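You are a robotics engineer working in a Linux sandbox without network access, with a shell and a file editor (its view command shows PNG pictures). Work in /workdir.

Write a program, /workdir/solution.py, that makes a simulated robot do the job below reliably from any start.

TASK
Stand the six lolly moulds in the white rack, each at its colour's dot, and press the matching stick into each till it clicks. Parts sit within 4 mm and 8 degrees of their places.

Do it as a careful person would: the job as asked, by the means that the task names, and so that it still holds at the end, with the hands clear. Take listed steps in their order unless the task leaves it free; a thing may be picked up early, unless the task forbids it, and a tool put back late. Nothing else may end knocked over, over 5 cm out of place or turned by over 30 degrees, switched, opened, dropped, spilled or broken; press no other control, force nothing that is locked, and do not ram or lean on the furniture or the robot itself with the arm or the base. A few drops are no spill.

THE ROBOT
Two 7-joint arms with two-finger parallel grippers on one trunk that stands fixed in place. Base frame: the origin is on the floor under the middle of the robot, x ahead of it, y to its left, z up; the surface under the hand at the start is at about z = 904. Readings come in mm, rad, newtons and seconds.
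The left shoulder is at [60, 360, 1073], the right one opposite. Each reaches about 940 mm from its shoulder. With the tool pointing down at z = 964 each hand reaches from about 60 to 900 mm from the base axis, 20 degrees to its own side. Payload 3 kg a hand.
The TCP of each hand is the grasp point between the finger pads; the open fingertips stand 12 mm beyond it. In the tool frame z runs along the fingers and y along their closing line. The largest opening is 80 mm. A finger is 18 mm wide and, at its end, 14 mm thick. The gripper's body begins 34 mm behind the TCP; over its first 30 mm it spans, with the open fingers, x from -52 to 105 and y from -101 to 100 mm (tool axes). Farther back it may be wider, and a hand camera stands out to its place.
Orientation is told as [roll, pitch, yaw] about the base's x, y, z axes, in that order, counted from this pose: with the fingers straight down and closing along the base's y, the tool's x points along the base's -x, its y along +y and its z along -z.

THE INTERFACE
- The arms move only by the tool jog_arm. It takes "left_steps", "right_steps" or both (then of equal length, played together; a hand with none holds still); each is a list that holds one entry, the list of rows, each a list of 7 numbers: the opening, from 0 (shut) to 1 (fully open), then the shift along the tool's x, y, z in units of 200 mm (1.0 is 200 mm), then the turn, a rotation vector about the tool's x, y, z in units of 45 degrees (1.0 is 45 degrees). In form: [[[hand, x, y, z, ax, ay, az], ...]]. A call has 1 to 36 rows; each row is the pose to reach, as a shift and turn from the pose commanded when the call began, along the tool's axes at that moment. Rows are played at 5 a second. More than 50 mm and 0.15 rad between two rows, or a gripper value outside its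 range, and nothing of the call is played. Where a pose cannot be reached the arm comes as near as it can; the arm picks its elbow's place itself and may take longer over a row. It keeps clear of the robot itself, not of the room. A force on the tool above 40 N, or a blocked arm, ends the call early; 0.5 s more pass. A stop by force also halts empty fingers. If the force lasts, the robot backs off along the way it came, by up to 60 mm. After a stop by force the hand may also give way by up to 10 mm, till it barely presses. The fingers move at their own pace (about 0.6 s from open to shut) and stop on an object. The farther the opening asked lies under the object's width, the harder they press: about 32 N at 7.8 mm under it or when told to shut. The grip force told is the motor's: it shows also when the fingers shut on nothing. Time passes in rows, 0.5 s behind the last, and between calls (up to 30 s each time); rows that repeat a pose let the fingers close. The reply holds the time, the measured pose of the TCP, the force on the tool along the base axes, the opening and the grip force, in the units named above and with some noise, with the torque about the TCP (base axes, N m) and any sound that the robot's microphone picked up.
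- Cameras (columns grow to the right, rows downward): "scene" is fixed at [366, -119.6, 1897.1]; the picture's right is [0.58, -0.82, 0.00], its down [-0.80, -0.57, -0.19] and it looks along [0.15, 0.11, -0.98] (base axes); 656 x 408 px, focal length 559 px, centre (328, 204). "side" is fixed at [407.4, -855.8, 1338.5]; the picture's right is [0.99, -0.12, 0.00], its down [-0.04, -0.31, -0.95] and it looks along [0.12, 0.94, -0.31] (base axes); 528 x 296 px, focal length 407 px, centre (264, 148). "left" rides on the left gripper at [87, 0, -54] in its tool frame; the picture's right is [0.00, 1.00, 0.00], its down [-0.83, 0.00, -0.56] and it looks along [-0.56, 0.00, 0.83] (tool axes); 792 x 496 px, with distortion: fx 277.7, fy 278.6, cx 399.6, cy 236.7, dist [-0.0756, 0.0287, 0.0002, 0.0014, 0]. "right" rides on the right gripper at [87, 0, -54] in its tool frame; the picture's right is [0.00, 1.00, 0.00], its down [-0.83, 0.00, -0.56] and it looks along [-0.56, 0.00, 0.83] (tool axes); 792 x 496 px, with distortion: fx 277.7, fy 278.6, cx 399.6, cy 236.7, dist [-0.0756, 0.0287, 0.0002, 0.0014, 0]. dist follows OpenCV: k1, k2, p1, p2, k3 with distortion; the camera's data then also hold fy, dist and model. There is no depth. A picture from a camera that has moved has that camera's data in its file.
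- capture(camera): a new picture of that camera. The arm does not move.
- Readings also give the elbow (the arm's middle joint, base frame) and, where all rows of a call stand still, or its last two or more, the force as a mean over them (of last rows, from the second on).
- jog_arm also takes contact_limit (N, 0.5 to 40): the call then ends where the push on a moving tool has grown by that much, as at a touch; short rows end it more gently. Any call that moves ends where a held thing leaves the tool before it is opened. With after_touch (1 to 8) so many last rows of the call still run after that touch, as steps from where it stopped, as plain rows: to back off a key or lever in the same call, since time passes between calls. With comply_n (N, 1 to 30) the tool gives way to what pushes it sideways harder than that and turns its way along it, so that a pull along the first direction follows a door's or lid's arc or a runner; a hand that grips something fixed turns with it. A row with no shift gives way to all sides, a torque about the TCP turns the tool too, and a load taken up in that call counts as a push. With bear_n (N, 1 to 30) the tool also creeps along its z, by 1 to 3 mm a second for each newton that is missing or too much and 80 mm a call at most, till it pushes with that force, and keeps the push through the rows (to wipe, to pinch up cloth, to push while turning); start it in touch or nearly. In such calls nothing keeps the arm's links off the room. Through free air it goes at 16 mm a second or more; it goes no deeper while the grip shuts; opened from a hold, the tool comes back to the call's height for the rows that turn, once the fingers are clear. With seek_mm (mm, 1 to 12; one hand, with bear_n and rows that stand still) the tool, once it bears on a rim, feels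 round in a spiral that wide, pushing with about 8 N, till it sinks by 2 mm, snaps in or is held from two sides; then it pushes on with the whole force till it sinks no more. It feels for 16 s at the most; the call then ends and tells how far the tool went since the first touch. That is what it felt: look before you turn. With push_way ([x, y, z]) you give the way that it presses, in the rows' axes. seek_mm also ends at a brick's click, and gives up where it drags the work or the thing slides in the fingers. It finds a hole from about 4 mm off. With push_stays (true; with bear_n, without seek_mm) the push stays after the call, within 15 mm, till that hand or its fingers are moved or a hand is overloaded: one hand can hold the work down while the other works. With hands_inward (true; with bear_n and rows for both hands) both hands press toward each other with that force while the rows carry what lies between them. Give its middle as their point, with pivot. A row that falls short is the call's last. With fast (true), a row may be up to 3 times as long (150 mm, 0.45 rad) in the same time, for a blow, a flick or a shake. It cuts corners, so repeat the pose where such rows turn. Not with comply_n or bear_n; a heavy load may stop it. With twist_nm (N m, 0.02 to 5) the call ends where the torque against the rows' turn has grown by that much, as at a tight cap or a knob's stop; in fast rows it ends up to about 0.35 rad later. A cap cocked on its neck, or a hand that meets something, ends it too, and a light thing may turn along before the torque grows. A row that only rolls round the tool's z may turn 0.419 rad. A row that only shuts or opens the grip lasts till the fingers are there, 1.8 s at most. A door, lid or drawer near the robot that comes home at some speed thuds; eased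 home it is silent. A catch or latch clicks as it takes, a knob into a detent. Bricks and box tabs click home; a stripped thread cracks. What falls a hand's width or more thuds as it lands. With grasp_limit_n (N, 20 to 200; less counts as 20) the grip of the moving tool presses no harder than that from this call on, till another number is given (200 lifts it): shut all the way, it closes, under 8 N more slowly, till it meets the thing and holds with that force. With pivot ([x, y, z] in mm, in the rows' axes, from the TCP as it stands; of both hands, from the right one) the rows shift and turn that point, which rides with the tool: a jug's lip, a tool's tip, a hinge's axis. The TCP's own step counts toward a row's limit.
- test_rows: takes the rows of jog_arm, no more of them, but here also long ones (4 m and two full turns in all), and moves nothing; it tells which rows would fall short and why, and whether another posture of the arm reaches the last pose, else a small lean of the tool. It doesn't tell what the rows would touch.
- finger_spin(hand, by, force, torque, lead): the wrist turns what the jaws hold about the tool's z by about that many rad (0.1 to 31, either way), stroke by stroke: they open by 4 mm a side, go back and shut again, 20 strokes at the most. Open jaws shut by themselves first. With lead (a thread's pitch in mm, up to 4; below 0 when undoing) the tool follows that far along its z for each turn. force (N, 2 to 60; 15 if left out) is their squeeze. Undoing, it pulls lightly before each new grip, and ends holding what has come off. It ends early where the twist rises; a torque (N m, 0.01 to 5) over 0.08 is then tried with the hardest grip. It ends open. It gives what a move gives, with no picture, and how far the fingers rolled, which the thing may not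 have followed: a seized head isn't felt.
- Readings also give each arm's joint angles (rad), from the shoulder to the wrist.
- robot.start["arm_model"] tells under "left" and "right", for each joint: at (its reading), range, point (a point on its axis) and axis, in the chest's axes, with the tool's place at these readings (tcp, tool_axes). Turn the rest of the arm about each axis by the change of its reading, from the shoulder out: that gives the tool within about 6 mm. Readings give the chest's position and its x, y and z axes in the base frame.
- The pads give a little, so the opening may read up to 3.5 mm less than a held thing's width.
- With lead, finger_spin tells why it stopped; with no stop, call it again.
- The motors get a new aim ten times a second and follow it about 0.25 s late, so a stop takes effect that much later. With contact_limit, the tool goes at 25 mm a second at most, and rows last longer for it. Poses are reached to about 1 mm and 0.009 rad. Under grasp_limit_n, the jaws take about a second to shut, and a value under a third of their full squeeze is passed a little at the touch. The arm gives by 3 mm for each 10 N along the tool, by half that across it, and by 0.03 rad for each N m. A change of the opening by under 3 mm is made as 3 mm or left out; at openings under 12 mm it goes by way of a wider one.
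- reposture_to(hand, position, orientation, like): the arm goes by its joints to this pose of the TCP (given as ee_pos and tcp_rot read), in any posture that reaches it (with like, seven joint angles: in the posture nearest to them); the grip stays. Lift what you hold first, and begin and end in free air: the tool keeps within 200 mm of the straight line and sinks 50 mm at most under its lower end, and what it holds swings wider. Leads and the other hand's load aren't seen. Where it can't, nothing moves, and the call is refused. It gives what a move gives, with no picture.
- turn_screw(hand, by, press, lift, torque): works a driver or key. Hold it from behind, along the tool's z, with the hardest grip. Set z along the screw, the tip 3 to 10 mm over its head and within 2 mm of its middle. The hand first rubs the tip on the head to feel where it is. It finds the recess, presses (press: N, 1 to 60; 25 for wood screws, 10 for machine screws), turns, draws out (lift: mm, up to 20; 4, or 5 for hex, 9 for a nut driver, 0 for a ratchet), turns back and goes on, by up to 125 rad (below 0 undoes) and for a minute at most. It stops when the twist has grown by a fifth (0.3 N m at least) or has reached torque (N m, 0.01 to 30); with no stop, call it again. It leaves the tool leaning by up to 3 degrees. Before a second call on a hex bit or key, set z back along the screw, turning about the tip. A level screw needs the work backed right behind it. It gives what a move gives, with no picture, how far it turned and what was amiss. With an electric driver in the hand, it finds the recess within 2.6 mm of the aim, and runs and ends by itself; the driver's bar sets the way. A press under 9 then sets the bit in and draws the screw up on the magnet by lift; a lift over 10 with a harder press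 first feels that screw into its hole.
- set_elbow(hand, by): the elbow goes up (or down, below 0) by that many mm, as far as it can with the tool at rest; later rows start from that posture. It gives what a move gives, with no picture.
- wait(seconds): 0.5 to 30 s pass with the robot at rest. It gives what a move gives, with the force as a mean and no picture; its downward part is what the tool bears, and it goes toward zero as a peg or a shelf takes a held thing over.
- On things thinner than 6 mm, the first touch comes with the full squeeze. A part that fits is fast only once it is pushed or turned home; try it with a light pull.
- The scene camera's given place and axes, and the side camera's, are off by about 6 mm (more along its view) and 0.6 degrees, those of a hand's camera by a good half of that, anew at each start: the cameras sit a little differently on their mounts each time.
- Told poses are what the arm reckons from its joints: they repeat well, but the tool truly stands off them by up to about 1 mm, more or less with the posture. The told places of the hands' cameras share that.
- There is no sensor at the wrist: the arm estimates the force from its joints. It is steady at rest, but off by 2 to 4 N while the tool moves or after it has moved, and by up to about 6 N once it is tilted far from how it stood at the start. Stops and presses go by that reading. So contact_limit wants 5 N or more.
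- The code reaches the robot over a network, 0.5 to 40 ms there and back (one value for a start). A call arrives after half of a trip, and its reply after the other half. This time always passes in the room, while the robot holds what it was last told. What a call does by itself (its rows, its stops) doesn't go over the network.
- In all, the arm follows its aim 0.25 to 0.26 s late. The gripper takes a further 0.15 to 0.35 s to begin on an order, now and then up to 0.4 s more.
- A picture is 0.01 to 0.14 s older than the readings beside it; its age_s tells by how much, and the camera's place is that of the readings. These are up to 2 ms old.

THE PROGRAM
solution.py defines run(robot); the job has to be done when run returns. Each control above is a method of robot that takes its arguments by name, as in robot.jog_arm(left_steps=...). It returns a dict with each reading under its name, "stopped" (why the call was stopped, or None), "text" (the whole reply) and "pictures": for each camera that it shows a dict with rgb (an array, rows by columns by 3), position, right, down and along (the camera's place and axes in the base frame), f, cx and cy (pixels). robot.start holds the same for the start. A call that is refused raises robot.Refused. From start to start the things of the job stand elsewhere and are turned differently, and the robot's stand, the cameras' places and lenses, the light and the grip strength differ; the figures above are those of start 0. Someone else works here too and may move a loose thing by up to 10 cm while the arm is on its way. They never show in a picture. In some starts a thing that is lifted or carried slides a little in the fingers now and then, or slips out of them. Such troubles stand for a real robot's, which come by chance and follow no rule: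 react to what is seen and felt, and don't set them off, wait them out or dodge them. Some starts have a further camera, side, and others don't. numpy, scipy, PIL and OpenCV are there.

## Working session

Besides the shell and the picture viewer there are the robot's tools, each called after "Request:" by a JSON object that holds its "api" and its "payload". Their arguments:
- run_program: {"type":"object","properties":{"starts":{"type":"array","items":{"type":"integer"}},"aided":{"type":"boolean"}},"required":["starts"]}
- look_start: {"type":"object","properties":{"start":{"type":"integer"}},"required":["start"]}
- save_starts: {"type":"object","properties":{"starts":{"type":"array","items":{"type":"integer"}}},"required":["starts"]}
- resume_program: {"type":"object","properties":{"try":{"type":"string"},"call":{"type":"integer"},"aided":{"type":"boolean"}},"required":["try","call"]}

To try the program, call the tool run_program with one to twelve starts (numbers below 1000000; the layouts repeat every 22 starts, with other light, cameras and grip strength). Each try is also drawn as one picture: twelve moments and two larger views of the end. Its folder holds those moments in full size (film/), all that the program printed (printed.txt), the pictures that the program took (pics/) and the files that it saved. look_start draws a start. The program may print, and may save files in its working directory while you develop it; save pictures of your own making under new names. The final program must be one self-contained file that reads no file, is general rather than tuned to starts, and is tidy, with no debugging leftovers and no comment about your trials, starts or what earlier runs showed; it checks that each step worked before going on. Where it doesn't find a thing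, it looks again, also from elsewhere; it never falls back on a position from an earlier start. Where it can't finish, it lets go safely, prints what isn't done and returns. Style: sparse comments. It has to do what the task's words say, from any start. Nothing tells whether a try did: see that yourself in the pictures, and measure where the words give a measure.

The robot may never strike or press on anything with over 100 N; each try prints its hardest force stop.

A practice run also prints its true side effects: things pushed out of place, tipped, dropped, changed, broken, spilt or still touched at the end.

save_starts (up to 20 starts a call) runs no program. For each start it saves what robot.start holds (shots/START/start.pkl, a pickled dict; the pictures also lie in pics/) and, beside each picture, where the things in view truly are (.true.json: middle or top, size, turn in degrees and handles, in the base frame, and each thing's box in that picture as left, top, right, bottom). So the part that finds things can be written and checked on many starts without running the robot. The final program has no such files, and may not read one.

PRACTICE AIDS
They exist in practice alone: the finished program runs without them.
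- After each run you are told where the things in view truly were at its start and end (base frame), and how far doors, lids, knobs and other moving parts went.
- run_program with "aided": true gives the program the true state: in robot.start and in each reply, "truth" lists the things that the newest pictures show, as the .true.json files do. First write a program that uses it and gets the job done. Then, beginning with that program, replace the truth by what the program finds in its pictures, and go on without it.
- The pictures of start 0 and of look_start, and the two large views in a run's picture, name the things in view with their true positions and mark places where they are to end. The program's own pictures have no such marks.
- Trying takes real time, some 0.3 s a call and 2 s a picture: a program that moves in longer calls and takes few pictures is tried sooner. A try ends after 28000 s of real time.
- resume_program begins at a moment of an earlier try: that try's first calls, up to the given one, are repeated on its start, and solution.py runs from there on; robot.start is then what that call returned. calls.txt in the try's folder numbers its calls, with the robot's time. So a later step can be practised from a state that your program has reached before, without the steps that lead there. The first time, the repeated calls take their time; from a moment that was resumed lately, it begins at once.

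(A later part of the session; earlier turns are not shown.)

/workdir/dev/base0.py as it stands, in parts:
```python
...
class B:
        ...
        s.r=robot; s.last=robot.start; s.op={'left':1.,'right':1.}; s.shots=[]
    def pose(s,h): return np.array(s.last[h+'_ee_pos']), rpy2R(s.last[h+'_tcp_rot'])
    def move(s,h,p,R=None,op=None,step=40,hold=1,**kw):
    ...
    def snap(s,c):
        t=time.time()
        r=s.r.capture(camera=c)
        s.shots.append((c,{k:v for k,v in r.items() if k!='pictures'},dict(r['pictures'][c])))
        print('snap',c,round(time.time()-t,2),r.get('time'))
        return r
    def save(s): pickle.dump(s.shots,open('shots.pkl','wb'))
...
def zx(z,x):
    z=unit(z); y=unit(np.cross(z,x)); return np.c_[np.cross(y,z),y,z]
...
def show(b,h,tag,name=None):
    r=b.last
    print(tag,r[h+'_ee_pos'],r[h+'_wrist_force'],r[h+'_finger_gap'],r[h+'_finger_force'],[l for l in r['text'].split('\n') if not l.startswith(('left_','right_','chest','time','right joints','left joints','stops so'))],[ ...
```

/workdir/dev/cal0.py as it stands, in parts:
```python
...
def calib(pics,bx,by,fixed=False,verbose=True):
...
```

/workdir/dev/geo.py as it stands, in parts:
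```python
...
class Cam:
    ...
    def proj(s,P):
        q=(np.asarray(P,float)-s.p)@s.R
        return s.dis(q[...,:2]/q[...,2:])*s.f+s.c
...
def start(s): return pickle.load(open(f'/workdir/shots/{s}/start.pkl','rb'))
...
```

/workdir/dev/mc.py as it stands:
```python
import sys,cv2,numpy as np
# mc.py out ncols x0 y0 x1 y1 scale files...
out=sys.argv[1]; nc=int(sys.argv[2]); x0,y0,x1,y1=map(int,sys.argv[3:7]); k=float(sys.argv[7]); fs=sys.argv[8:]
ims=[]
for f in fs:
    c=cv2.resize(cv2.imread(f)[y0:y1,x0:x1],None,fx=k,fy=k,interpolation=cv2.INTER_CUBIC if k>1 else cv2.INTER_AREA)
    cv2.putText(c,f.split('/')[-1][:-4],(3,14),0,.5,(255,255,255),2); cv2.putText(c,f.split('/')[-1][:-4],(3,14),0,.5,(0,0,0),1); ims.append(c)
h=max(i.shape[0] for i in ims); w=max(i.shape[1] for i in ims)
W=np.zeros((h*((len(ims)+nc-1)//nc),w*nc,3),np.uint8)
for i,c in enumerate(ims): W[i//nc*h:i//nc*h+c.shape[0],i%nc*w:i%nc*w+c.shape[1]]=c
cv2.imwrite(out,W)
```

View /workdir/v/b.png

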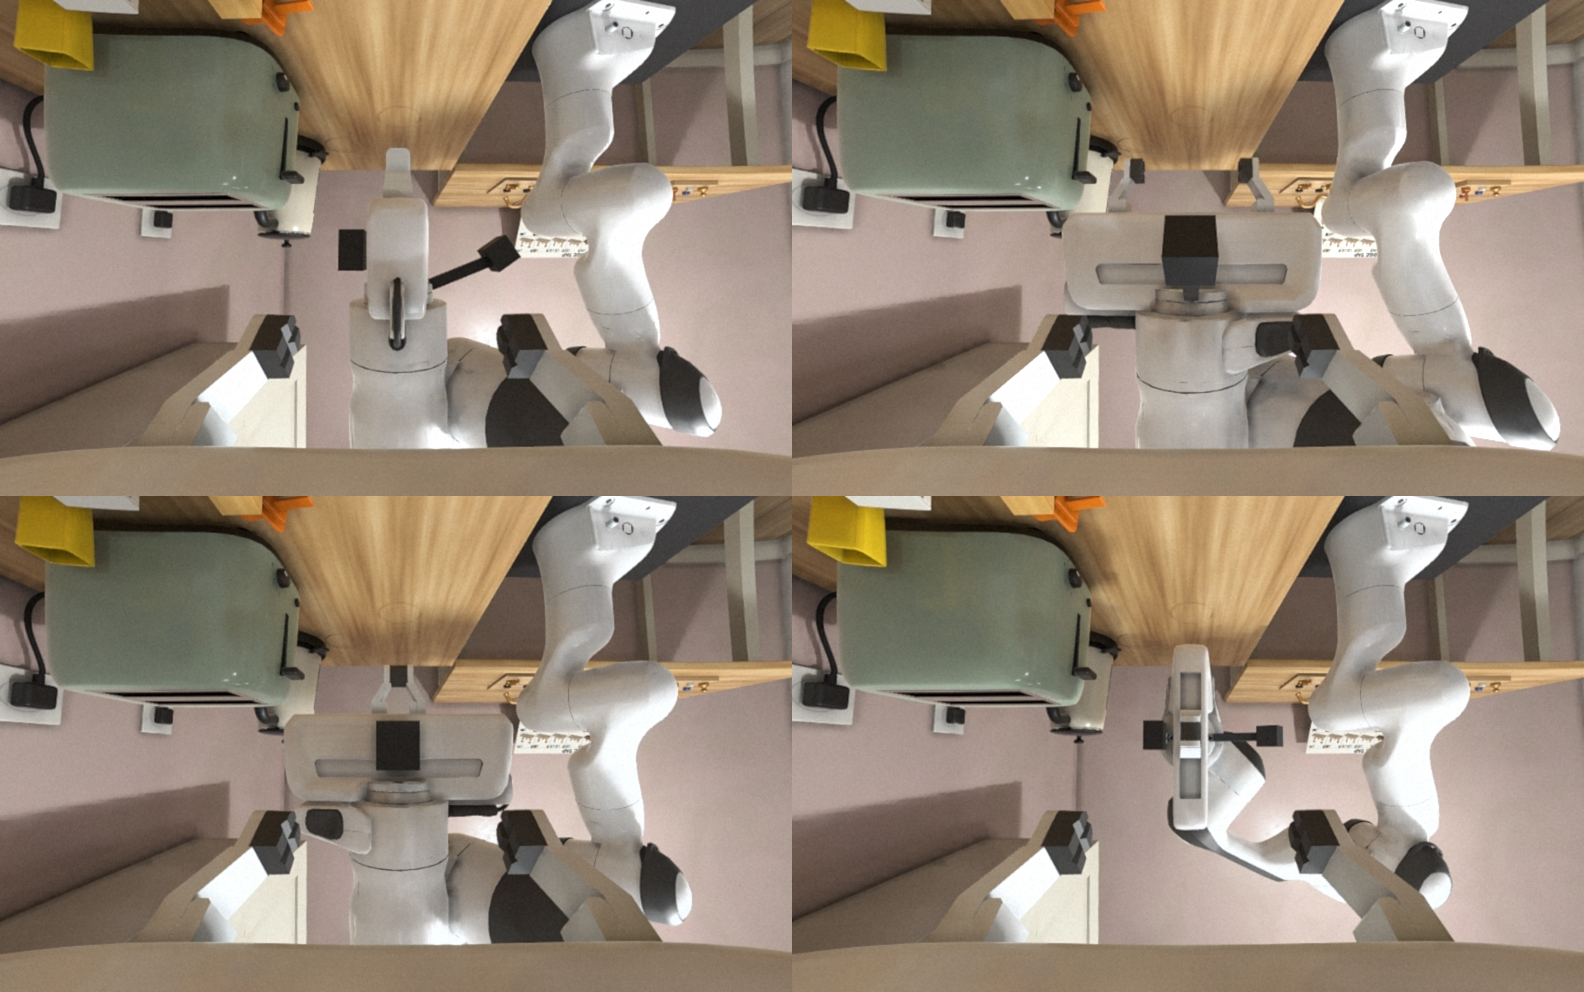

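```bash
cd /workdir; cat >> dev/geo.py <<'E'
R0=np.diag([-1.,1,-1])
def tool(r,h): return np.array(r[h+'_ee_pos']),Rot.from_euler('xyz',r[h+'_tcp_rot']).as_matrix()@R0
def plane(cam,o,a,b,ar,br,k,g=10):
    A,B=np.meshgrid(np.arange(*ar,1/k),np.arange(*br,1/k))
    uv=cam.proj(o+A[...,None]*a+B[...,None]*b).astype(np.float32)
    im=cv2.remap(cam.pic['rgb'],uv[...,0],uv[...,1],cv2.INTER_CUBIC)[...,::-1].copy(); ov=im.copy()
    for x in range(-(-ar[0]//g)*g,ar[1],g):
        X=int((x-ar[0])*k); cv2.line(ov,(X,0),(X,im.shape[0]),(255,255,0),1)
    for y in range(-(-br[0]//g)*g,br[1],g):
        Y=int((y-br[0])*k); cv2.line(ov,(0,Y),(im.shape[1],Y),(255,255,0),1)
    im=cv2.addWeighted(im,.75,ov,.25,0); st=g if g*k>=35 else 2*g
    for x in range(-(-ar[0]//st)*st,ar[1],st): cv2.putText(im,str(x),(int((x-ar[0])*k)-10,12),0,.4,(0,0,255),1)
    for y in range(-(-br[0]//st)*st,br[1],st): cv2.putText(im,str(y),(0,int((y-br[0])*k)+4),0,.4,(0,0,255),1)
    return im
def tile(ims,nc):
    h=max(i.shape[0] for i in ims); w=max(i.shape[1] for i in ims)
    W=np.zeros((h*((len(ims)+nc-1)//nc),w*nc,3),np.uint8)
    for i,c in enumerate(ims): W[i//nc*h:i//nc*h+c.shape[0],i%nc*w:i%nc*w+c.shape[1]]=c
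    return W
E
cat > /tmp/t.py <<'E'
import sys; sys.path.insert(0,'dev')
from cal0 import *
sh=pickle.load(open('runs/005_start10/shots.pkl','rb'))
x=calib([p for c,r,p in sh[:6]],650,-95,True,False); print(np.round(x,4).tolist()); np.save('/tmp/corr5.npy',x)
R=[p for c,r,p in sh if c=='right']
def ori(y): return Rot.from_euler('z',y,degrees=True).as_matrix()@R0
ims=[]
for p,o,T,ax in [(R[-5],[400,120,1100],ori(0),0),(R[-4],[400,90,1100],ori(90),1)]:
    ims.append(plane(Cam(p,x[:6]),np.array(o),T[:,ax],T[:,2],(-125,125),(-170,25),3))
ims.append(plane(Cam(R[-2],x[:6]),np.array([400,120,1100]),ori(-90)[:,1],ori(0)[:,2],(-125,125),(-170,25),3))
ims.append(plane(Cam(R[-1],x[:6]),np.array([400,120+55,1150]),np.array([0,0,1]),np.array([-1,0,0]),(-125,125),(-75,120),3))
cv2.imwrite('v/a.png',tile(ims,2))
ims=[]
for p in R[-10:-5]:
    ims.append(plane(Cam(p,x[:6]),np.array([350,-93,919]),np.array([np.sin(.105),-np.cos(.105),0]),np.array([np.cos(.105),np.sin(.105),0]),(-55,55),(-30,30),7,5))
ims.append(plane(Cam(R[12],x[:6]),np.array([654,-176,1000]),np.array([0,0,1]),np.array([1,0,0]),(-55,55),(-30,30),7,5))
cv2.imwrite('v/b.png',tile(ims,2))
E
python3 /tmp/t.py
```

```text
[0.3676, -0.2116, -4.6433, -0.0009, 0.0021, -0.003, 631.5311, -94.7291, 966.4802, 0.0097]
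```

View /workdir/v/a.png

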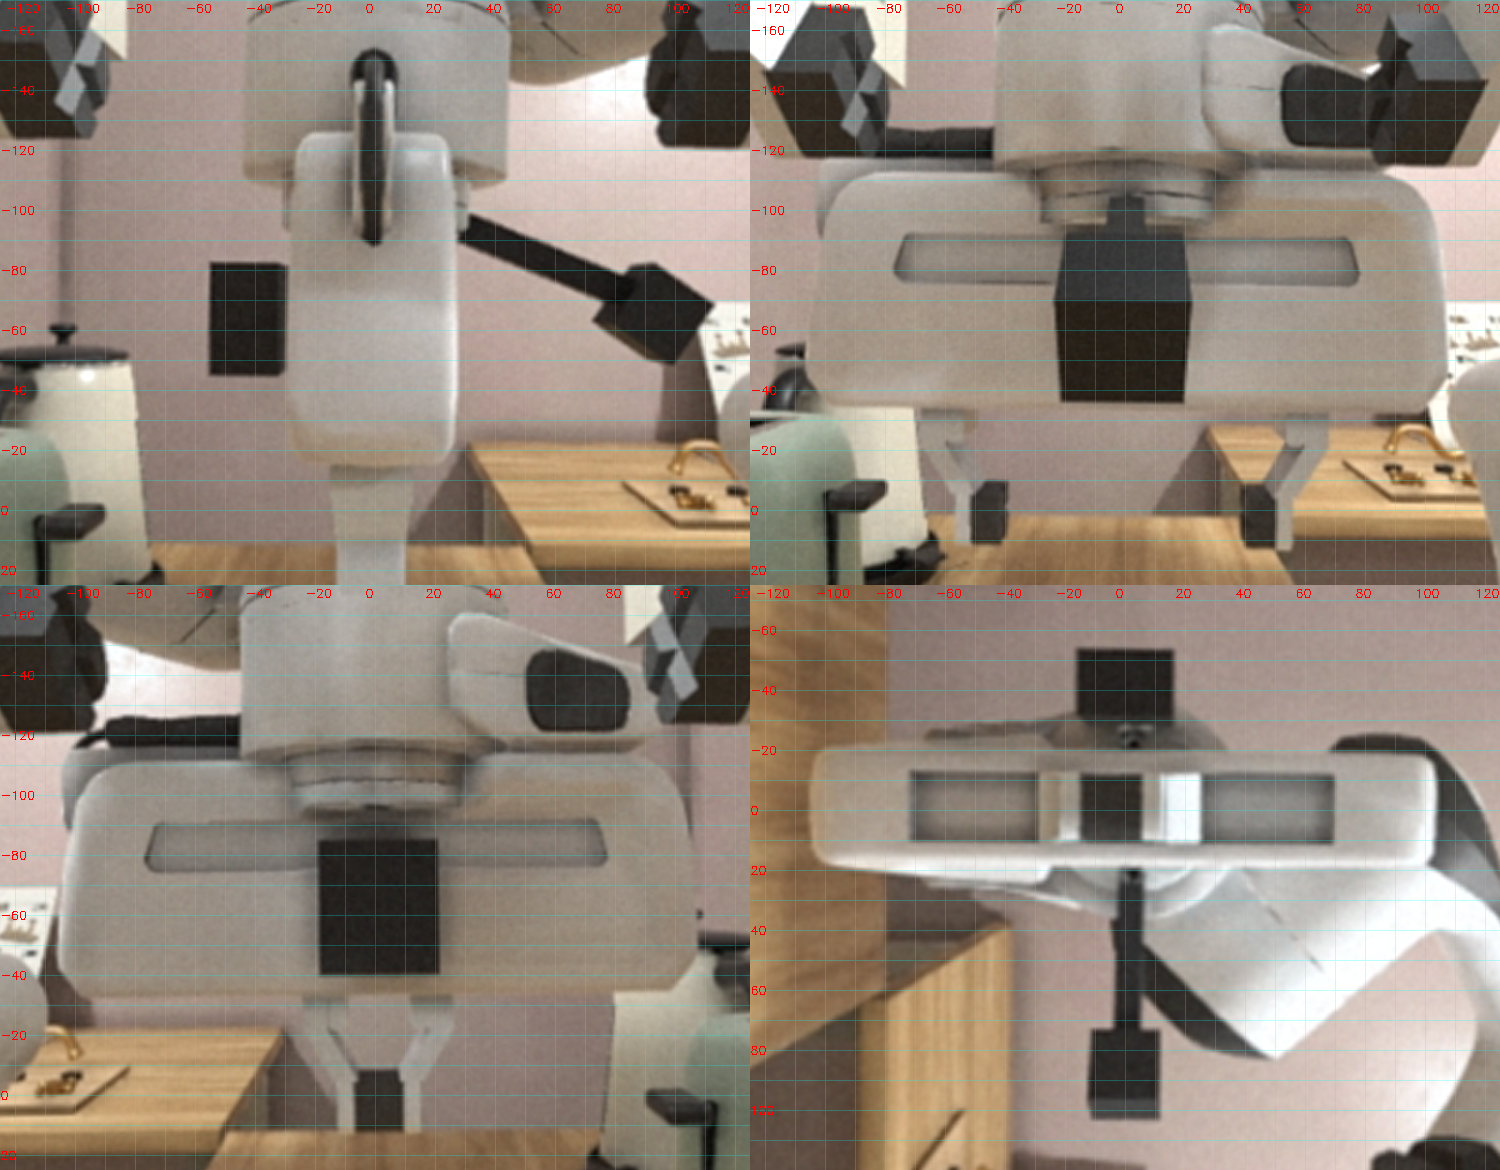

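View /workdir/v/b.png

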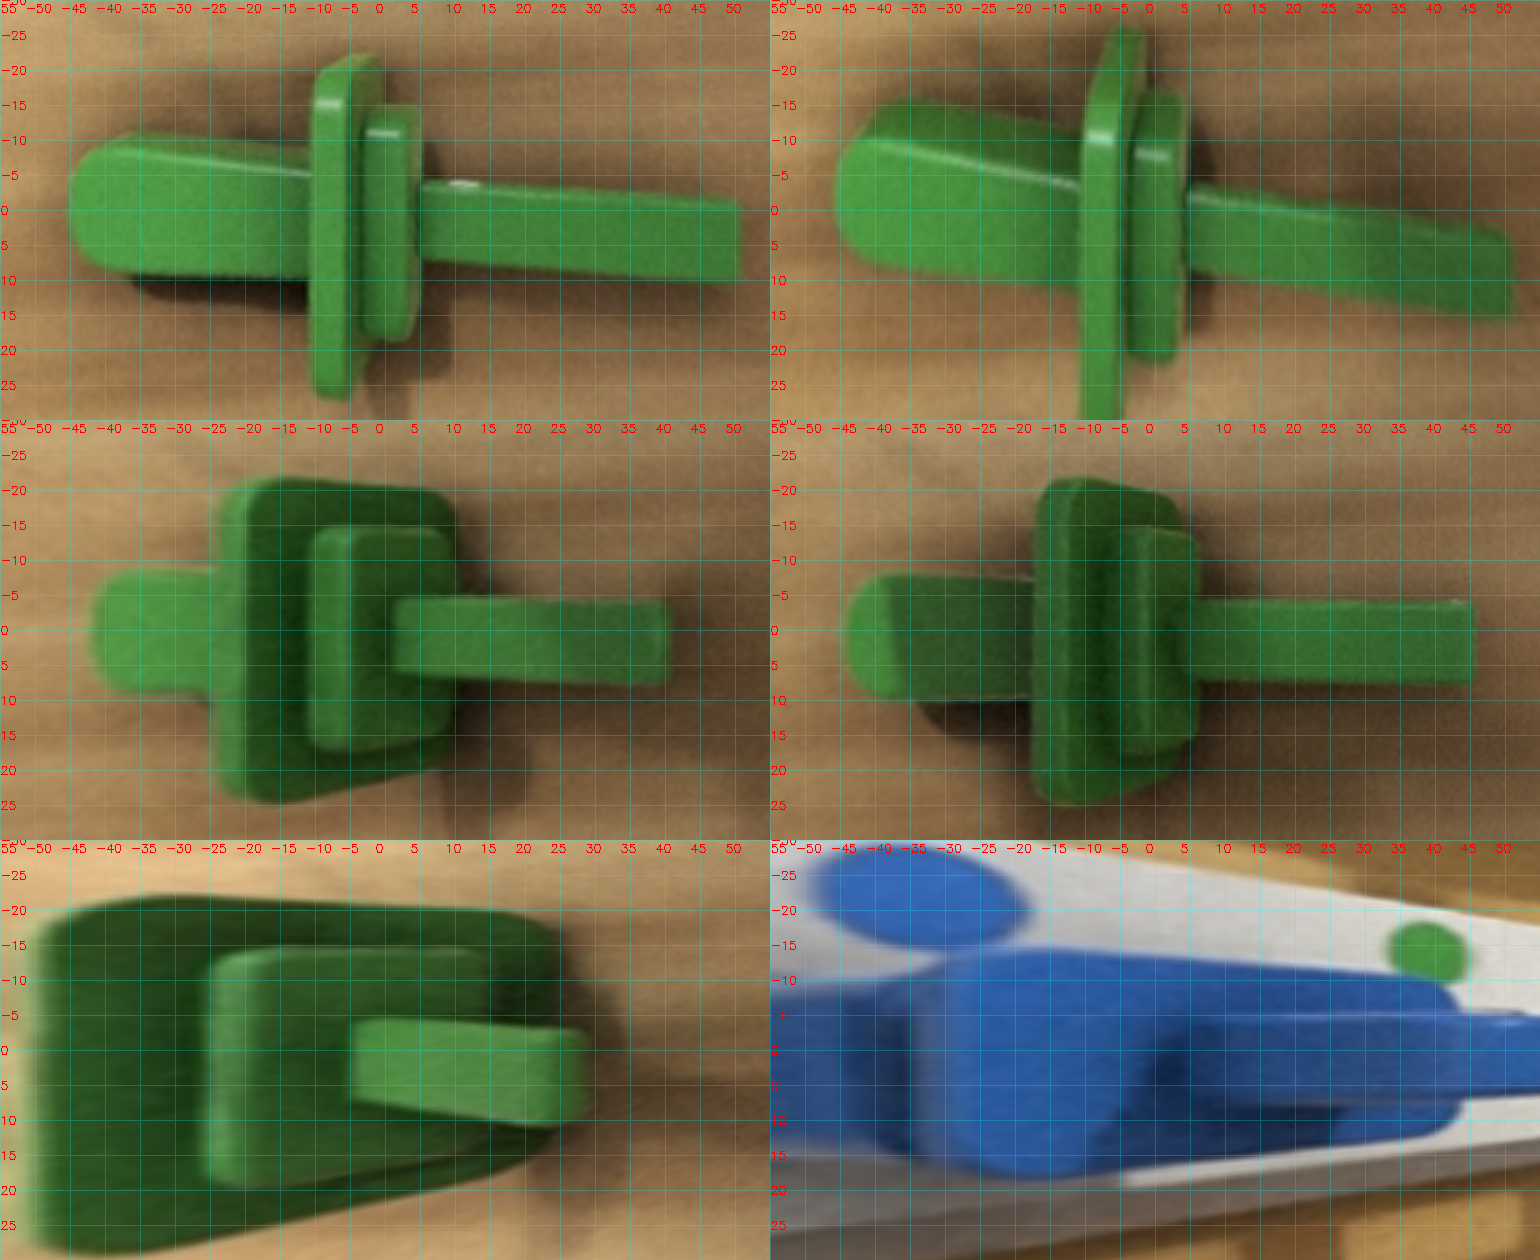

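```bash
cd /workdir; sed -n 24,42p runs/005_start10/calls.txt | tr '\n' ';'; cat dev/base0.py > solution.py; cat >> solution.py <<'E'
def run(robot):
    b=B(robot); h='right'; b.op[h]=0
    b.move(h,[654,-176,1054],step=15); show(b,h,'in','blue lolly stick')
    for k in range(22):
        b.last=robot.jog_arm(right_steps=[[[0,0,0,1.5/200,0,0,0]]*3]); show(b,h,'step %.1f'%(1054-1.5*(k+1)),'blue lolly stick')
        if b.last['stopped']: break
    print(b.last['text'])
    b.move(h,b.pose(h)[0],op=.35,hold=4); show(b,h,'open','blue lolly stick')
    b.move(h,[654,-176,1100],op=1); show(b,h,'up','blue lolly stick')
    b.move(h,[654,-270,1080]); 
    b.move(h,[654,-270,1020],zx([0,.5,-1],[0,-1,0])); b.snap(h)
    b.save()
E
```

```text
24 35.5 s jog_arm;25 36.8 s jog_arm;26 38.8 s jog_arm;27 39.9 s jog_arm;28 41.4 s jog_arm;29 42.6 s jog_arm;30 44.1 s jog_arm;31 44.1 s capture;32 45.7 s jog_arm;33 45.7 s capture;34 49.1 s jog_arm;35 49.1 s capture;36 50.4 s jog_arm;37 50.5 s capture;38 53.4 s jog_arm;39 53.4 s capture;40 55.0 s jog_arm;41 56.1 s jog_arm;42 56.1 s capture;
```

Request:
{"api": "resume_program", "payload": {"try": "005_start10", "call": 32, "aided": true}}

```text
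start 10: the program ran to its end; ended at 78 s after 28 calls; force stops 0; side effects: none; picture: runs/006_start10/film.png
truly, at the start (base frame, mm): red lolly mould middle [763.0, -122.0, 954.0], turned -90.0 degrees; orange lolly mould middle [763.0, -230.0, 954.0], turned -90.0 degrees; yellow lolly mould middle [724.0, 105.0, 944.0], turned 177.0 degrees; green lolly mould middle [763.0, -176.0, 954.0], turned -90.0 degrees; blue lolly mould middle [763.0, -68.0, 954.0], turned -90.0 degrees; purple lolly mould middle [763.0, -14.0, 954.0], turned -90.0 degrees; red lolly stick middle [534.0, -176.0, 965.0], turned -90.0 degrees; orange lolly stick middle [528.0, 116.0, 919.0], turned 108.0 degrees; yellow lolly stick middle [541.0, -318.0, 924.0], turned 179.0 degrees; green lolly stick middle [350.0, -93.0, 919.0], turned 6.0 degrees; blue lolly stick middle [534.0, -122.0, 965.0], turned -90.0 degrees; purple lolly stick middle [534.0, -68.0, 965.0], turned -90.0 degrees; toaster lever middle [661.0, 230.0, 1030.0], slid to -0.0 (shut 0.0, open 76.0); toaster middle [692.0, 230.0, 999.0], turned -90.0 degrees; toaster browning dial middle [552.0, 200.0, 942.0], turned to 100.0 degrees (shut 0.0, open 250.0); toaster cancel button middle [555.0, 260.0, 942.0], slid to -0.0 (shut 0.0, open 2.0)
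truly, at the end (base frame, mm): red lolly mould middle [763.0, -122.0, 954.0], turned -89.0 degrees; orange lolly mould middle [763.0, -230.0, 954.0], turned -90.0 degrees; yellow lolly mould middle [724.0, 105.0, 944.0], turned 177.0 degrees; green lolly mould middle [763.0, -176.0, 954.0], turned -90.0 degrees; blue lolly mould middle [653.0, -175.0, 961.0], turned -90.0 degrees; purple lolly mould middle [763.0, -14.0, 954.0], turned -90.0 degrees; red lolly stick middle [534.0, -176.0, 965.0], turned -90.0 degrees; orange lolly stick middle [528.0, 116.0, 919.0], turned 108.0 degrees; yellow lolly stick middle [541.0, -318.0, 924.0], turned 178.0 degrees; green lolly stick middle [350.0, -93.0, 919.0], turned 6.0 degrees; blue lolly stick middle [653.0, -175.0, 998.0], turned -90.0 degrees; purple lolly stick middle [534.0, -68.0, 965.0], turned -90.0 degrees; kitchen scale middle [610.0, -430.0, 913.0], turned -96.0 degrees; lolly rack middle [654.0, -95.0, 940.0], turned -90.0 degrees; drying board middle [650.0, -95.0, 936.0], turned -90.0 degrees; teapot lid middle [906.0, -259.0, 1033.0], turned -80.0 degrees
truly, parts that move: toaster lever slides from 0 (shut) to 76 (open) mm: -0 at the start, -0 to -0 on the way, -0 at the end; toaster browning dial turns from 0 (shut) to 250 (open) degrees: 100 at the start, 100 to 100 on the way, 100 at the end; toaster cancel button slides from 0 (shut) to 2 (open) mm: -0 at the start, -0 to -0 on the way, -0 at the end; kettle lid turns from 0 (shut) to 82 (open) degrees: -0 at the start, -0 to -0 on the way, -0 at the end; dial turns from 0 (shut) to 355 (open) degrees: 0 at the start, 0 to 0 on the way, 0 at the end; top drawer slides from 0 (shut) to 475 (open) mm: 0 at the start, 0 to 0 on the way, 0 at the end
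9, 1038.6] [-0.8, 0.1, 6.3] 11.6 41.1 [] [([654.0, -175.0, 1011.0], -90.0, 0)] {}
step 1033.0 [654.2, -175.1, 1036.4] [-0.8, 0.3, 5.8] 11.6 41.4 [] [([654.0, -175.0, 1009.0], -90.0, 0)] {}
step 1031.5 [653.8, -175.2, 1034.8] [-0.4, 0.2, 5.5] 11.6 41.4 [] [([654.0, -175.0, 1007.0], -90.0, 0)] {}
step 1030.0 [654.2, -175.0, 1033.7] [-0.8, -0.6, 5.8] 11.6 40.9 [] [([654.0, -175.0, 1006.0], -90.0, 0)] {}
step 1028.5 [653.9, -174.9, 1031.4] [-0.7, -0.4, 5.8] 11.6 40.9 [] [([654.0, -175.0, 1004.0], -90.0, 0)] {}
step 1027.0 [653.5, -175.3, 1030.1] [-0.1, 0.3, 5.8] 11.6 41.4 [] [([653.0, -175.0, 1003.0], -90.0, 0)] {}
step 1025.5 [653.7, -174.8, 1028.6] [-0.4, -0.4, 5.5] 11.6 41.1 [] [([653.0, -175.0, 1001.0], -90.0, 0)] {}
step 1024.0 [653.8, -174.5, 1027.0] [-0.1, -1.2, 5.6] 11.6 41.1 [] [([653.0, -175.0, 1000.0], -90.0, 0)] {}
step 1022.5 [654.2, -174.8, 1025.6] [-0.8, -0.4, 5.5] 11.6 40.9 ['heard: snap'] [([654.0, -175.0, 998.0], -90.0, 0)] {'heard': 'snap'}
step 1021.0 [653.9, -174.9, 1025.2] [-0.9, -0.6, 8.0] 11.6 41.5 [] [([653.0, -175.0, 998.0], -90.0, 0)] {}
time: 72.1
left_ee_pos: [419.7, 330.1, 1200.1]
left_tcp_rot: [0.0, 0.0, 0.0]
left_wrist_force: [1.8, -1.5, 0.2]
left_mean force: [1.75, -1.49, 0.27]
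left_torque: [0.24, 0.25, -0.04]
left_finger_gap: 80.0
left_finger_force: 0.1
left_joint angles: [0.197, -0.628, -0.086, 2.332, -0.051, 1.436, 0.134]
left_elbow: [-56.0, 389.9, 1377.1]
right_ee_pos: [653.9, -174.9, 1025.2]
right_tcp_rot: [-0.005, 0.0, 1.576]
right_wrist_force: [-0.9, -0.6, 8.0]
right_mean force: [-1.06, -0.67, 8.08]
right_torque: [0.07, -0.22, 0.01]
right_finger_gap: 11.6
right_finger_force: 41.5
right_joint angles: [-0.101, 0.284, 0.442, 1.847, -0.141, 1.037, -1.18]
right_elbow: [223.2, -341.0, 1354.9]
right joints allow a turn about the tool's z of: [3.316, -2.967]
chest position: [-0.0, 0.2, 1073.1]
chest axes: [[1.0, 0.0, 0.0002], [0.0, 1.0, -0.0001], [-0.0002, 0.0001, 1.0]]
move right [ 653.9 -174.9 1025.2] err [-0.2  0.1  0.1] [-0.002  0.001 -0.002] None [] 6.36 74.2
open [653.7, -174.8, 1025.3] [-1.3, -0.6, 0.4] 28.4 0.0 [] [([653.0, -175.0, 998.0], -90.0, 0)] {}
move right [ 654 -176 1100] err [ 0.1 -0.6 -3.5] [ 0.    -0.001  0.   ] None [] 2.4 75.4
up [654.1, -176.6, 1096.5] [-0.1, 0.8, 0.6] 80.0 0.0 [] [([653.0, -175.0, 998.0], -90.0, 0)] {}
move right [ 654 -270 1080] err [-0.1  0.   0.2] [0. 0. 0.] None [] 2.41 76.7
move right [ 654 -270 1020] err [-0.1 -0.3  0.2] [ 0.    -0.    -0.002] None [] 2.63 78.4
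snap right 2.49 None
```

```bash
cd /workdir; grep '^step\|^in' runs/006_start10/printed.txt | cut -c1-120 | head -14; python3 dev/mc.py v/a.png 1 250 130 550 430 2 runs/006_start10/pics/$(ls runs/006_start10/pics | grep right.png | tail -1)
```

```text
in [653.2, -175.7, 1055.0] [-0.2, 0.2, 1.7] 11.3 40.9 [] [([653.0, -176.0, 1028.0], -90.0, 0)] {}
step 1052.5 [653.9, -175.0, 1054.2] [-0.3, 0.4, 3.4] 11.3 40.3 [] [([654.0, -175.0, 1027.0], -90.0, 0)] {}
step 1051.0 [654.0, -174.9, 1052.3] [-0.5, 0.8, 2.3] 11.3 40.9 [] [([654.0, -175.0, 1025.0], -90.0, 0)] {}
step 1049.5 [653.7, -175.1, 1051.1] [-1.3, 1.1, 2.4] 11.3 41.2 [] [([654.0, -175.0, 1023.0], -90.0, 0)] {}
step 1048.0 [653.9, -175.1, 1049.5] [-0.9, 0.7, 2.4] 11.3 41.1 [] [([654.0, -175.0, 1022.0], -90.0, 0)] {}
step 1046.5 [654.0, -175.0, 1048.5] [-1.1, 0.8, 3.7] 11.6 40.4 [] [([654.0, -175.0, 1021.0], -90.0, 0)] {}
step 1045.0 [654.1, -174.9, 1047.3] [-1.0, 0.4, 5.9] 11.6 41.3 [] [([654.0, -175.0, 1020.0], -90.0, 0)] {}
step 1043.5 [654.0, -175.0, 1046.8] [-0.7, 0.1, 7.1] 11.6 40.9 [] [([654.0, -175.0, 1019.0], -90.0, 0)] {}
step 1042.0 [654.2, -174.7, 1046.3] [-1.3, 0.2, 7.5] 11.6 40.8 [] [([654.0, -175.0, 1019.0], -90.0, 0)] {}
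step 1040.5 [653.9, -175.2, 1044.3] [-0.7, 0.9, 6.4] 11.6 40.6 [] [([654.0, -175.0, 1017.0], -90.0, 0)] {}
step 1039.0 [654.0, -175.0, 1043.0] [-0.9, 0.1, 6.6] 11.6 40.8 [] [([654.0, -175.0, 1015.0], -90.0, 0)] {}
step 1037.5 [654.1, -174.9, 1040.6] [-0.4, 0.0, 6.8] 11.6 41.0 [] [([654.0, -175.0, 1013.0], -90.0, 0)] {}
step 1036.0 [654.0, -175.2, 1039.7] [-0.2, 0.5, 6.2] 11.6 40.9 [] [([654.0, -175.0, 1012.0], -90.0, 0)] {}
step 1034.5 [654.2, -174.9, 1038.6] [-0.8, 0.1, 6.3] 11.6 41.1 [] [([654.0, -175.0, 1011.0], -90.0, 0)] {}
```

View /workdir/v/a.png

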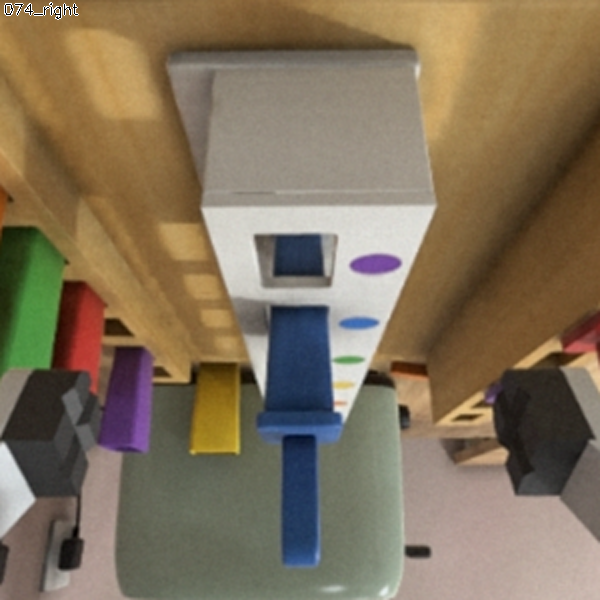

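```bash
cd /workdir; cat dev/base0.py > solution.py; cat >> solution.py <<'E'
def run(robot):
    b=B(robot); log=[]
    def rec(h,tag): log.append((h,tag,{k:v for k,v in b.last.items() if k not in('pictures','truth','text')}))
    b.move('left',[300,450,1200],ori()); b.move('right',[350,-300,1200],ori())
    rng=np.random.default_rng(1)
    for h,s,n in (('right',-1,22),('left',1,8)):
        rec(h,'init')
        for k in range(n):
            p=[rng.uniform(280,480),s*rng.uniform(-100,250),rng.uniform(1080,1200)]
            if h=='left': p[1]=rng.uniform(-100,100)
            a=rng.uniform(0,6.28); t=rng.uniform(0,1.0); yaw=rng.uniform(-1.5,1.5)
            R=Rot.from_rotvec(t*np.array([np.cos(a),np.sin(a),0])).as_matrix()@ori(np.degrees(yaw))
            b.move(h,p,R,step=48,hold=0); rec(h,'jog')
            if k%7==6:
                b.move(h,p,R,hold=5); rec(h,'still')
        b.move(h,[400,s*100,1150],ori()); rec(h,'jog')
        if h=='right':
            q=np.array(b.last[h+'_joint angles'])
            for like,p,o in ((q+[.6,0,-.6,0,0,0,0],[400,-100,1150],[0,0,0]),(None,)*3,(q,[450,0,1100],[0,0,1.5]),(q+[0,0,0,0,0,0,1.5],[400,-200,1150],[0,.3,-1.5])):
                if like is None:
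                    b.move(h,[400,-100,1150],ori(),hold=5); rec(h,'still'); b.move(h,[400,-100,1100]); rec(h,'jog'); b.move(h,[400,-100,1150]); rec(h,'jog'); continue
                t0=time.time()
                try: b.last=robot.reposture_to(hand=h,position=p,orientation=o,like=like.tolist()); rec(h,'rep')
                except robot.Refused as e: print('refused',e)
                print('rep',np.round(like,2),b.last[h+'_joint angles'],b.last[h+'_ee_pos'],b.last[h+'_tcp_rot'],b.last['time'],time.time()-t0,b.last['stopped'],b.last['text'][-150:])
        b.move(h,[300,s*450,1200],ori()); rec(h,'jog')
    pickle.dump((robot.start['arm_model'],log),open('log.pkl','wb'))
E
```

```text
(no output)
```

Request:
{"api": "run_program", "payload": {"starts": [5]}}

```text
start 5: the program ran to its end; ended at 104 s after 46 calls; force stops 0; side effects: none; picture: runs/007_start5/film.png
truly, at the start (base frame, mm): red lolly mould middle [813.0, -172.0, 954.0], turned -90.0 degrees; orange lolly mould middle [841.0, -387.0, 922.0], turned -86.0 degrees; yellow lolly mould middle [878.0, 78.0, 914.0], turned 150.0 degrees; green lolly mould middle [813.0, -226.0, 954.0], turned -90.0 degrees; blue lolly mould middle [813.0, -118.0, 954.0], turned -90.0 degrees; purple lolly mould middle [907.0, -60.0, 922.0], turned 177.0 degrees; red lolly stick middle [632.0, -233.0, 929.0], turned 179.0 degrees; orange lolly stick middle [517.0, 72.0, 919.0], turned 128.0 degrees; yellow lolly stick middle [584.0, -280.0, 965.0], turned -90.0 degrees; green lolly stick middle [584.0, -64.0, 965.0], turned -90.0 degrees; blue lolly stick middle [584.0, -172.0, 965.0], turned -90.0 degrees; purple lolly stick middle [584.0, -118.0, 965.0], turned -90.0 degrees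; kitchen scale middle [660.0, -480.0, 913.0], turned -96.0 degrees; toaster lever middle [711.0, 180.0, 1030.0], slid to -0.0 (shut 0.0, open 76.0); kitchen scale tare button middle [569.0, -526.0, 923.0], slid to -0.0 (shut 0.0, open 2.0); toaster browning dial middle [602.0, 150.0, 942.0], turned to 100.0 degrees (shut 0.0, open 250.0)
truly, at the end (base frame, mm): red lolly mould middle [813.0, -172.0, 954.0], turned -90.0 degrees; orange lolly mould middle [841.0, -387.0, 922.0], turned -86.0 degrees; yellow lolly mould middle [878.0, 78.0, 914.0], turned 150.0 degrees; green lolly mould middle [813.0, -226.0, 954.0], turned -90.0 degrees; blue lolly mould middle [813.0, -118.0, 954.0], turned -90.0 degrees; purple lolly mould middle [907.0, -60.0, 922.0], turned 177.0 degrees; red lolly stick middle [632.0, -233.0, 929.0], turned 179.0 degrees; orange lolly stick middle [517.0, 72.0, 919.0], turned 128.0 degrees; yellow lolly stick middle [584.0, -280.0, 965.0], turned -90.0 degrees; green lolly stick middle [584.0, -64.0, 965.0], turned -90.0 degrees; blue lolly stick middle [584.0, -172.0, 965.0], turned -90.0 degrees; purple lolly stick middle [584.0, -118.0, 965.0], turned -90.0 degrees; kitchen scale tare button middle [569.0, -526.0, 923.0], slid to -0.0 (shut 0.0, open 2.0); kettle switch middle [623.0, 403.0, 942.0], turned to 0.0 degrees (shut 0.0, open 14.0); kettle lid middle [721.0, 455.0, 1119.0], turned to -0.0 degrees (shut 0.0, open 82.0); mug middle [605.0, -650.0, 951.0], turned -110.0 degrees
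truly, parts that move: toaster lever slides from 0 (shut) to 76 (open) mm: -0 at the start, -0 to -0 on the way, -0 at the end; kitchen scale tare button slides from 0 (shut) to 2 (open) mm: -0 at the start, -0 to -0 on the way, -0 at the end; toaster browning dial turns from 0 (shut) to 250 (open) degrees: 100 at the start, 100 to 100 on the way, 100 at the end; kettle switch turns from 0 (shut) to 14 (open) degrees: 0 at the start, 0 to 0 on the way, 0 at the end; kettle lid turns from 0 (shut) to 82 (open) degrees: -0 at the start, -0 to -0 on the way, -0 at the end; toaster cancel button slides from 0 (shut) to 2 (open) mm: -0 at the start, -0 to -0 on the way, -0 at the end
 28.9 1114.1] err [-0.7  0.2 -1.3] [-0.006 -0.005  0.006] None [] 4.06 58.0
move right [ 400 -100 1150] err [-0.5 -1.   0.3] [ 0.002  0.005 -0.005] None [] 2.77 59.7
rep [ 0.98 -0.43 -0.37  2.29  0.1   1.27  0.57] [0.89, -0.422, -0.204, 2.293, -0.087, 1.264, 0.73] [399.8, -99.5, 1149.7] [0.002, 0.0, 0.0] 61.2 2.448955535888672 None ]
right_elbow: [37.8, -414.1, 1393.9]
chest position: [0.2, 0.1, 1073.1]
chest axes: [[1.0, 0.0001, -0.0001], [-0.0001, 1.0, 0.0], [0.0001, 0.0, 1.0]]
move right [ 400 -100 1150] err [ 0.5 -0.9  0. ] [0.002 0.    0.002] None [] 2.52 62.9
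move right [ 400 -100 1100] err [-0.3  0.4  0.5] [0. 0. 0.] None [] 2.33 64.0
move right [ 400 -100 1150] err [-0.6  0.2  0.1] [0. 0. 0.] None [] 1.21 65.1
rep [ 0.38 -0.43  0.23  2.29  0.1   1.27  0.57] [1.187, -0.077, -0.429, 2.075, -0.035, 1.138, -0.728] [450.1, 0.3, 1099.8] [0.002, 0.002, 1.499] 67.8 3.436805248260498 None 
right_elbow: [111.0, -325.7, 1394.1]
chest position: [0.3, 0.3, 1073.1]
chest axes: [[1.0, 0.0, -0.0002], [0.0, 1.0, -0.0002], [0.0002, 0.0002, 1.0]]
rep [ 0.38 -0.43  0.23  2.29  0.1   1.27  2.07] [0.398, -0.641, -0.077, 2.506, 0.262, 1.201, 1.751] [399.8, -200.4, 1150.1] [0.005, 0.302, -1.501] 71.8 7.597417593002319 None 1.751]
right_elbow: [-51.0, -413.9, 1375.0]
chest position: [0.1, -0.0, 1073.1]
chest axes: [[1.0, 0.0, 0.0], [0.0, 1.0, 0.0001], [0.0, -0.0001, 1.0]]
move right [ 300 -450 1200] err [ 1.  -0.5  0.5] [-0.005  0.005  0.003] None [] 5.32 75.0
move left [ 474.3   51.9 1174.9] err [-0.5  0.9 -0.7] [ 0.007  0.004 -0.001] None [] 3.78 77.5
move left [ 380.1  -57.4 1138.6] err [ 0.  -0.6  0.1] [-0.001 -0.003 -0.003] None [] 5.63 80.5
move left [ 339.   -70.2 1143.1] err [-0.3 -0.4  0.1] [-0.007  0.001  0.002] None [] 3.97 83.5
move left [ 449.4  -62.4 1168. ] err [ 0.6 -0.2  0.5] [ 0.005 -0.003  0.004] None [] 5.07 86.8
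move left [ 358.    38.7 1155. ] err [ 0.3  0.6 -0.2] [-0.007  0.003 -0.008] None [] 3.72 89.5
move left [ 468.2   51.7 1198.6] err [-0.9  0.1  0.4] [ 0.005 -0.005  0.004] None [] 2.39 91.0
move left [ 356.3   -1.3 1082. ] err [ 0.1  0.4 -0.4] [ 0.001 -0.002  0.004] None [] 2.92 93.7
move left [ 356.3   -1.3 1082. ] err [ 0.3  0.3 -0.2] [-0.001 -0.001  0.001] None [] 1.88 95.4
move left [ 368.6  -96.6 1188.6] err [ 0.5 -0.9 -0. ] [-0.003  0.006 -0.002] None [] 7.48 98.9
move left [ 400  100 1150] err [0.3 0.6 0.6] [ 0.002 -0.002  0.   ] None [] 4.95 101.6
move left [ 300  450 1200] err [ 0.2 -0.1  0.4] [ 0.     0.003 -0.002] None [] 5.56 104.5
```

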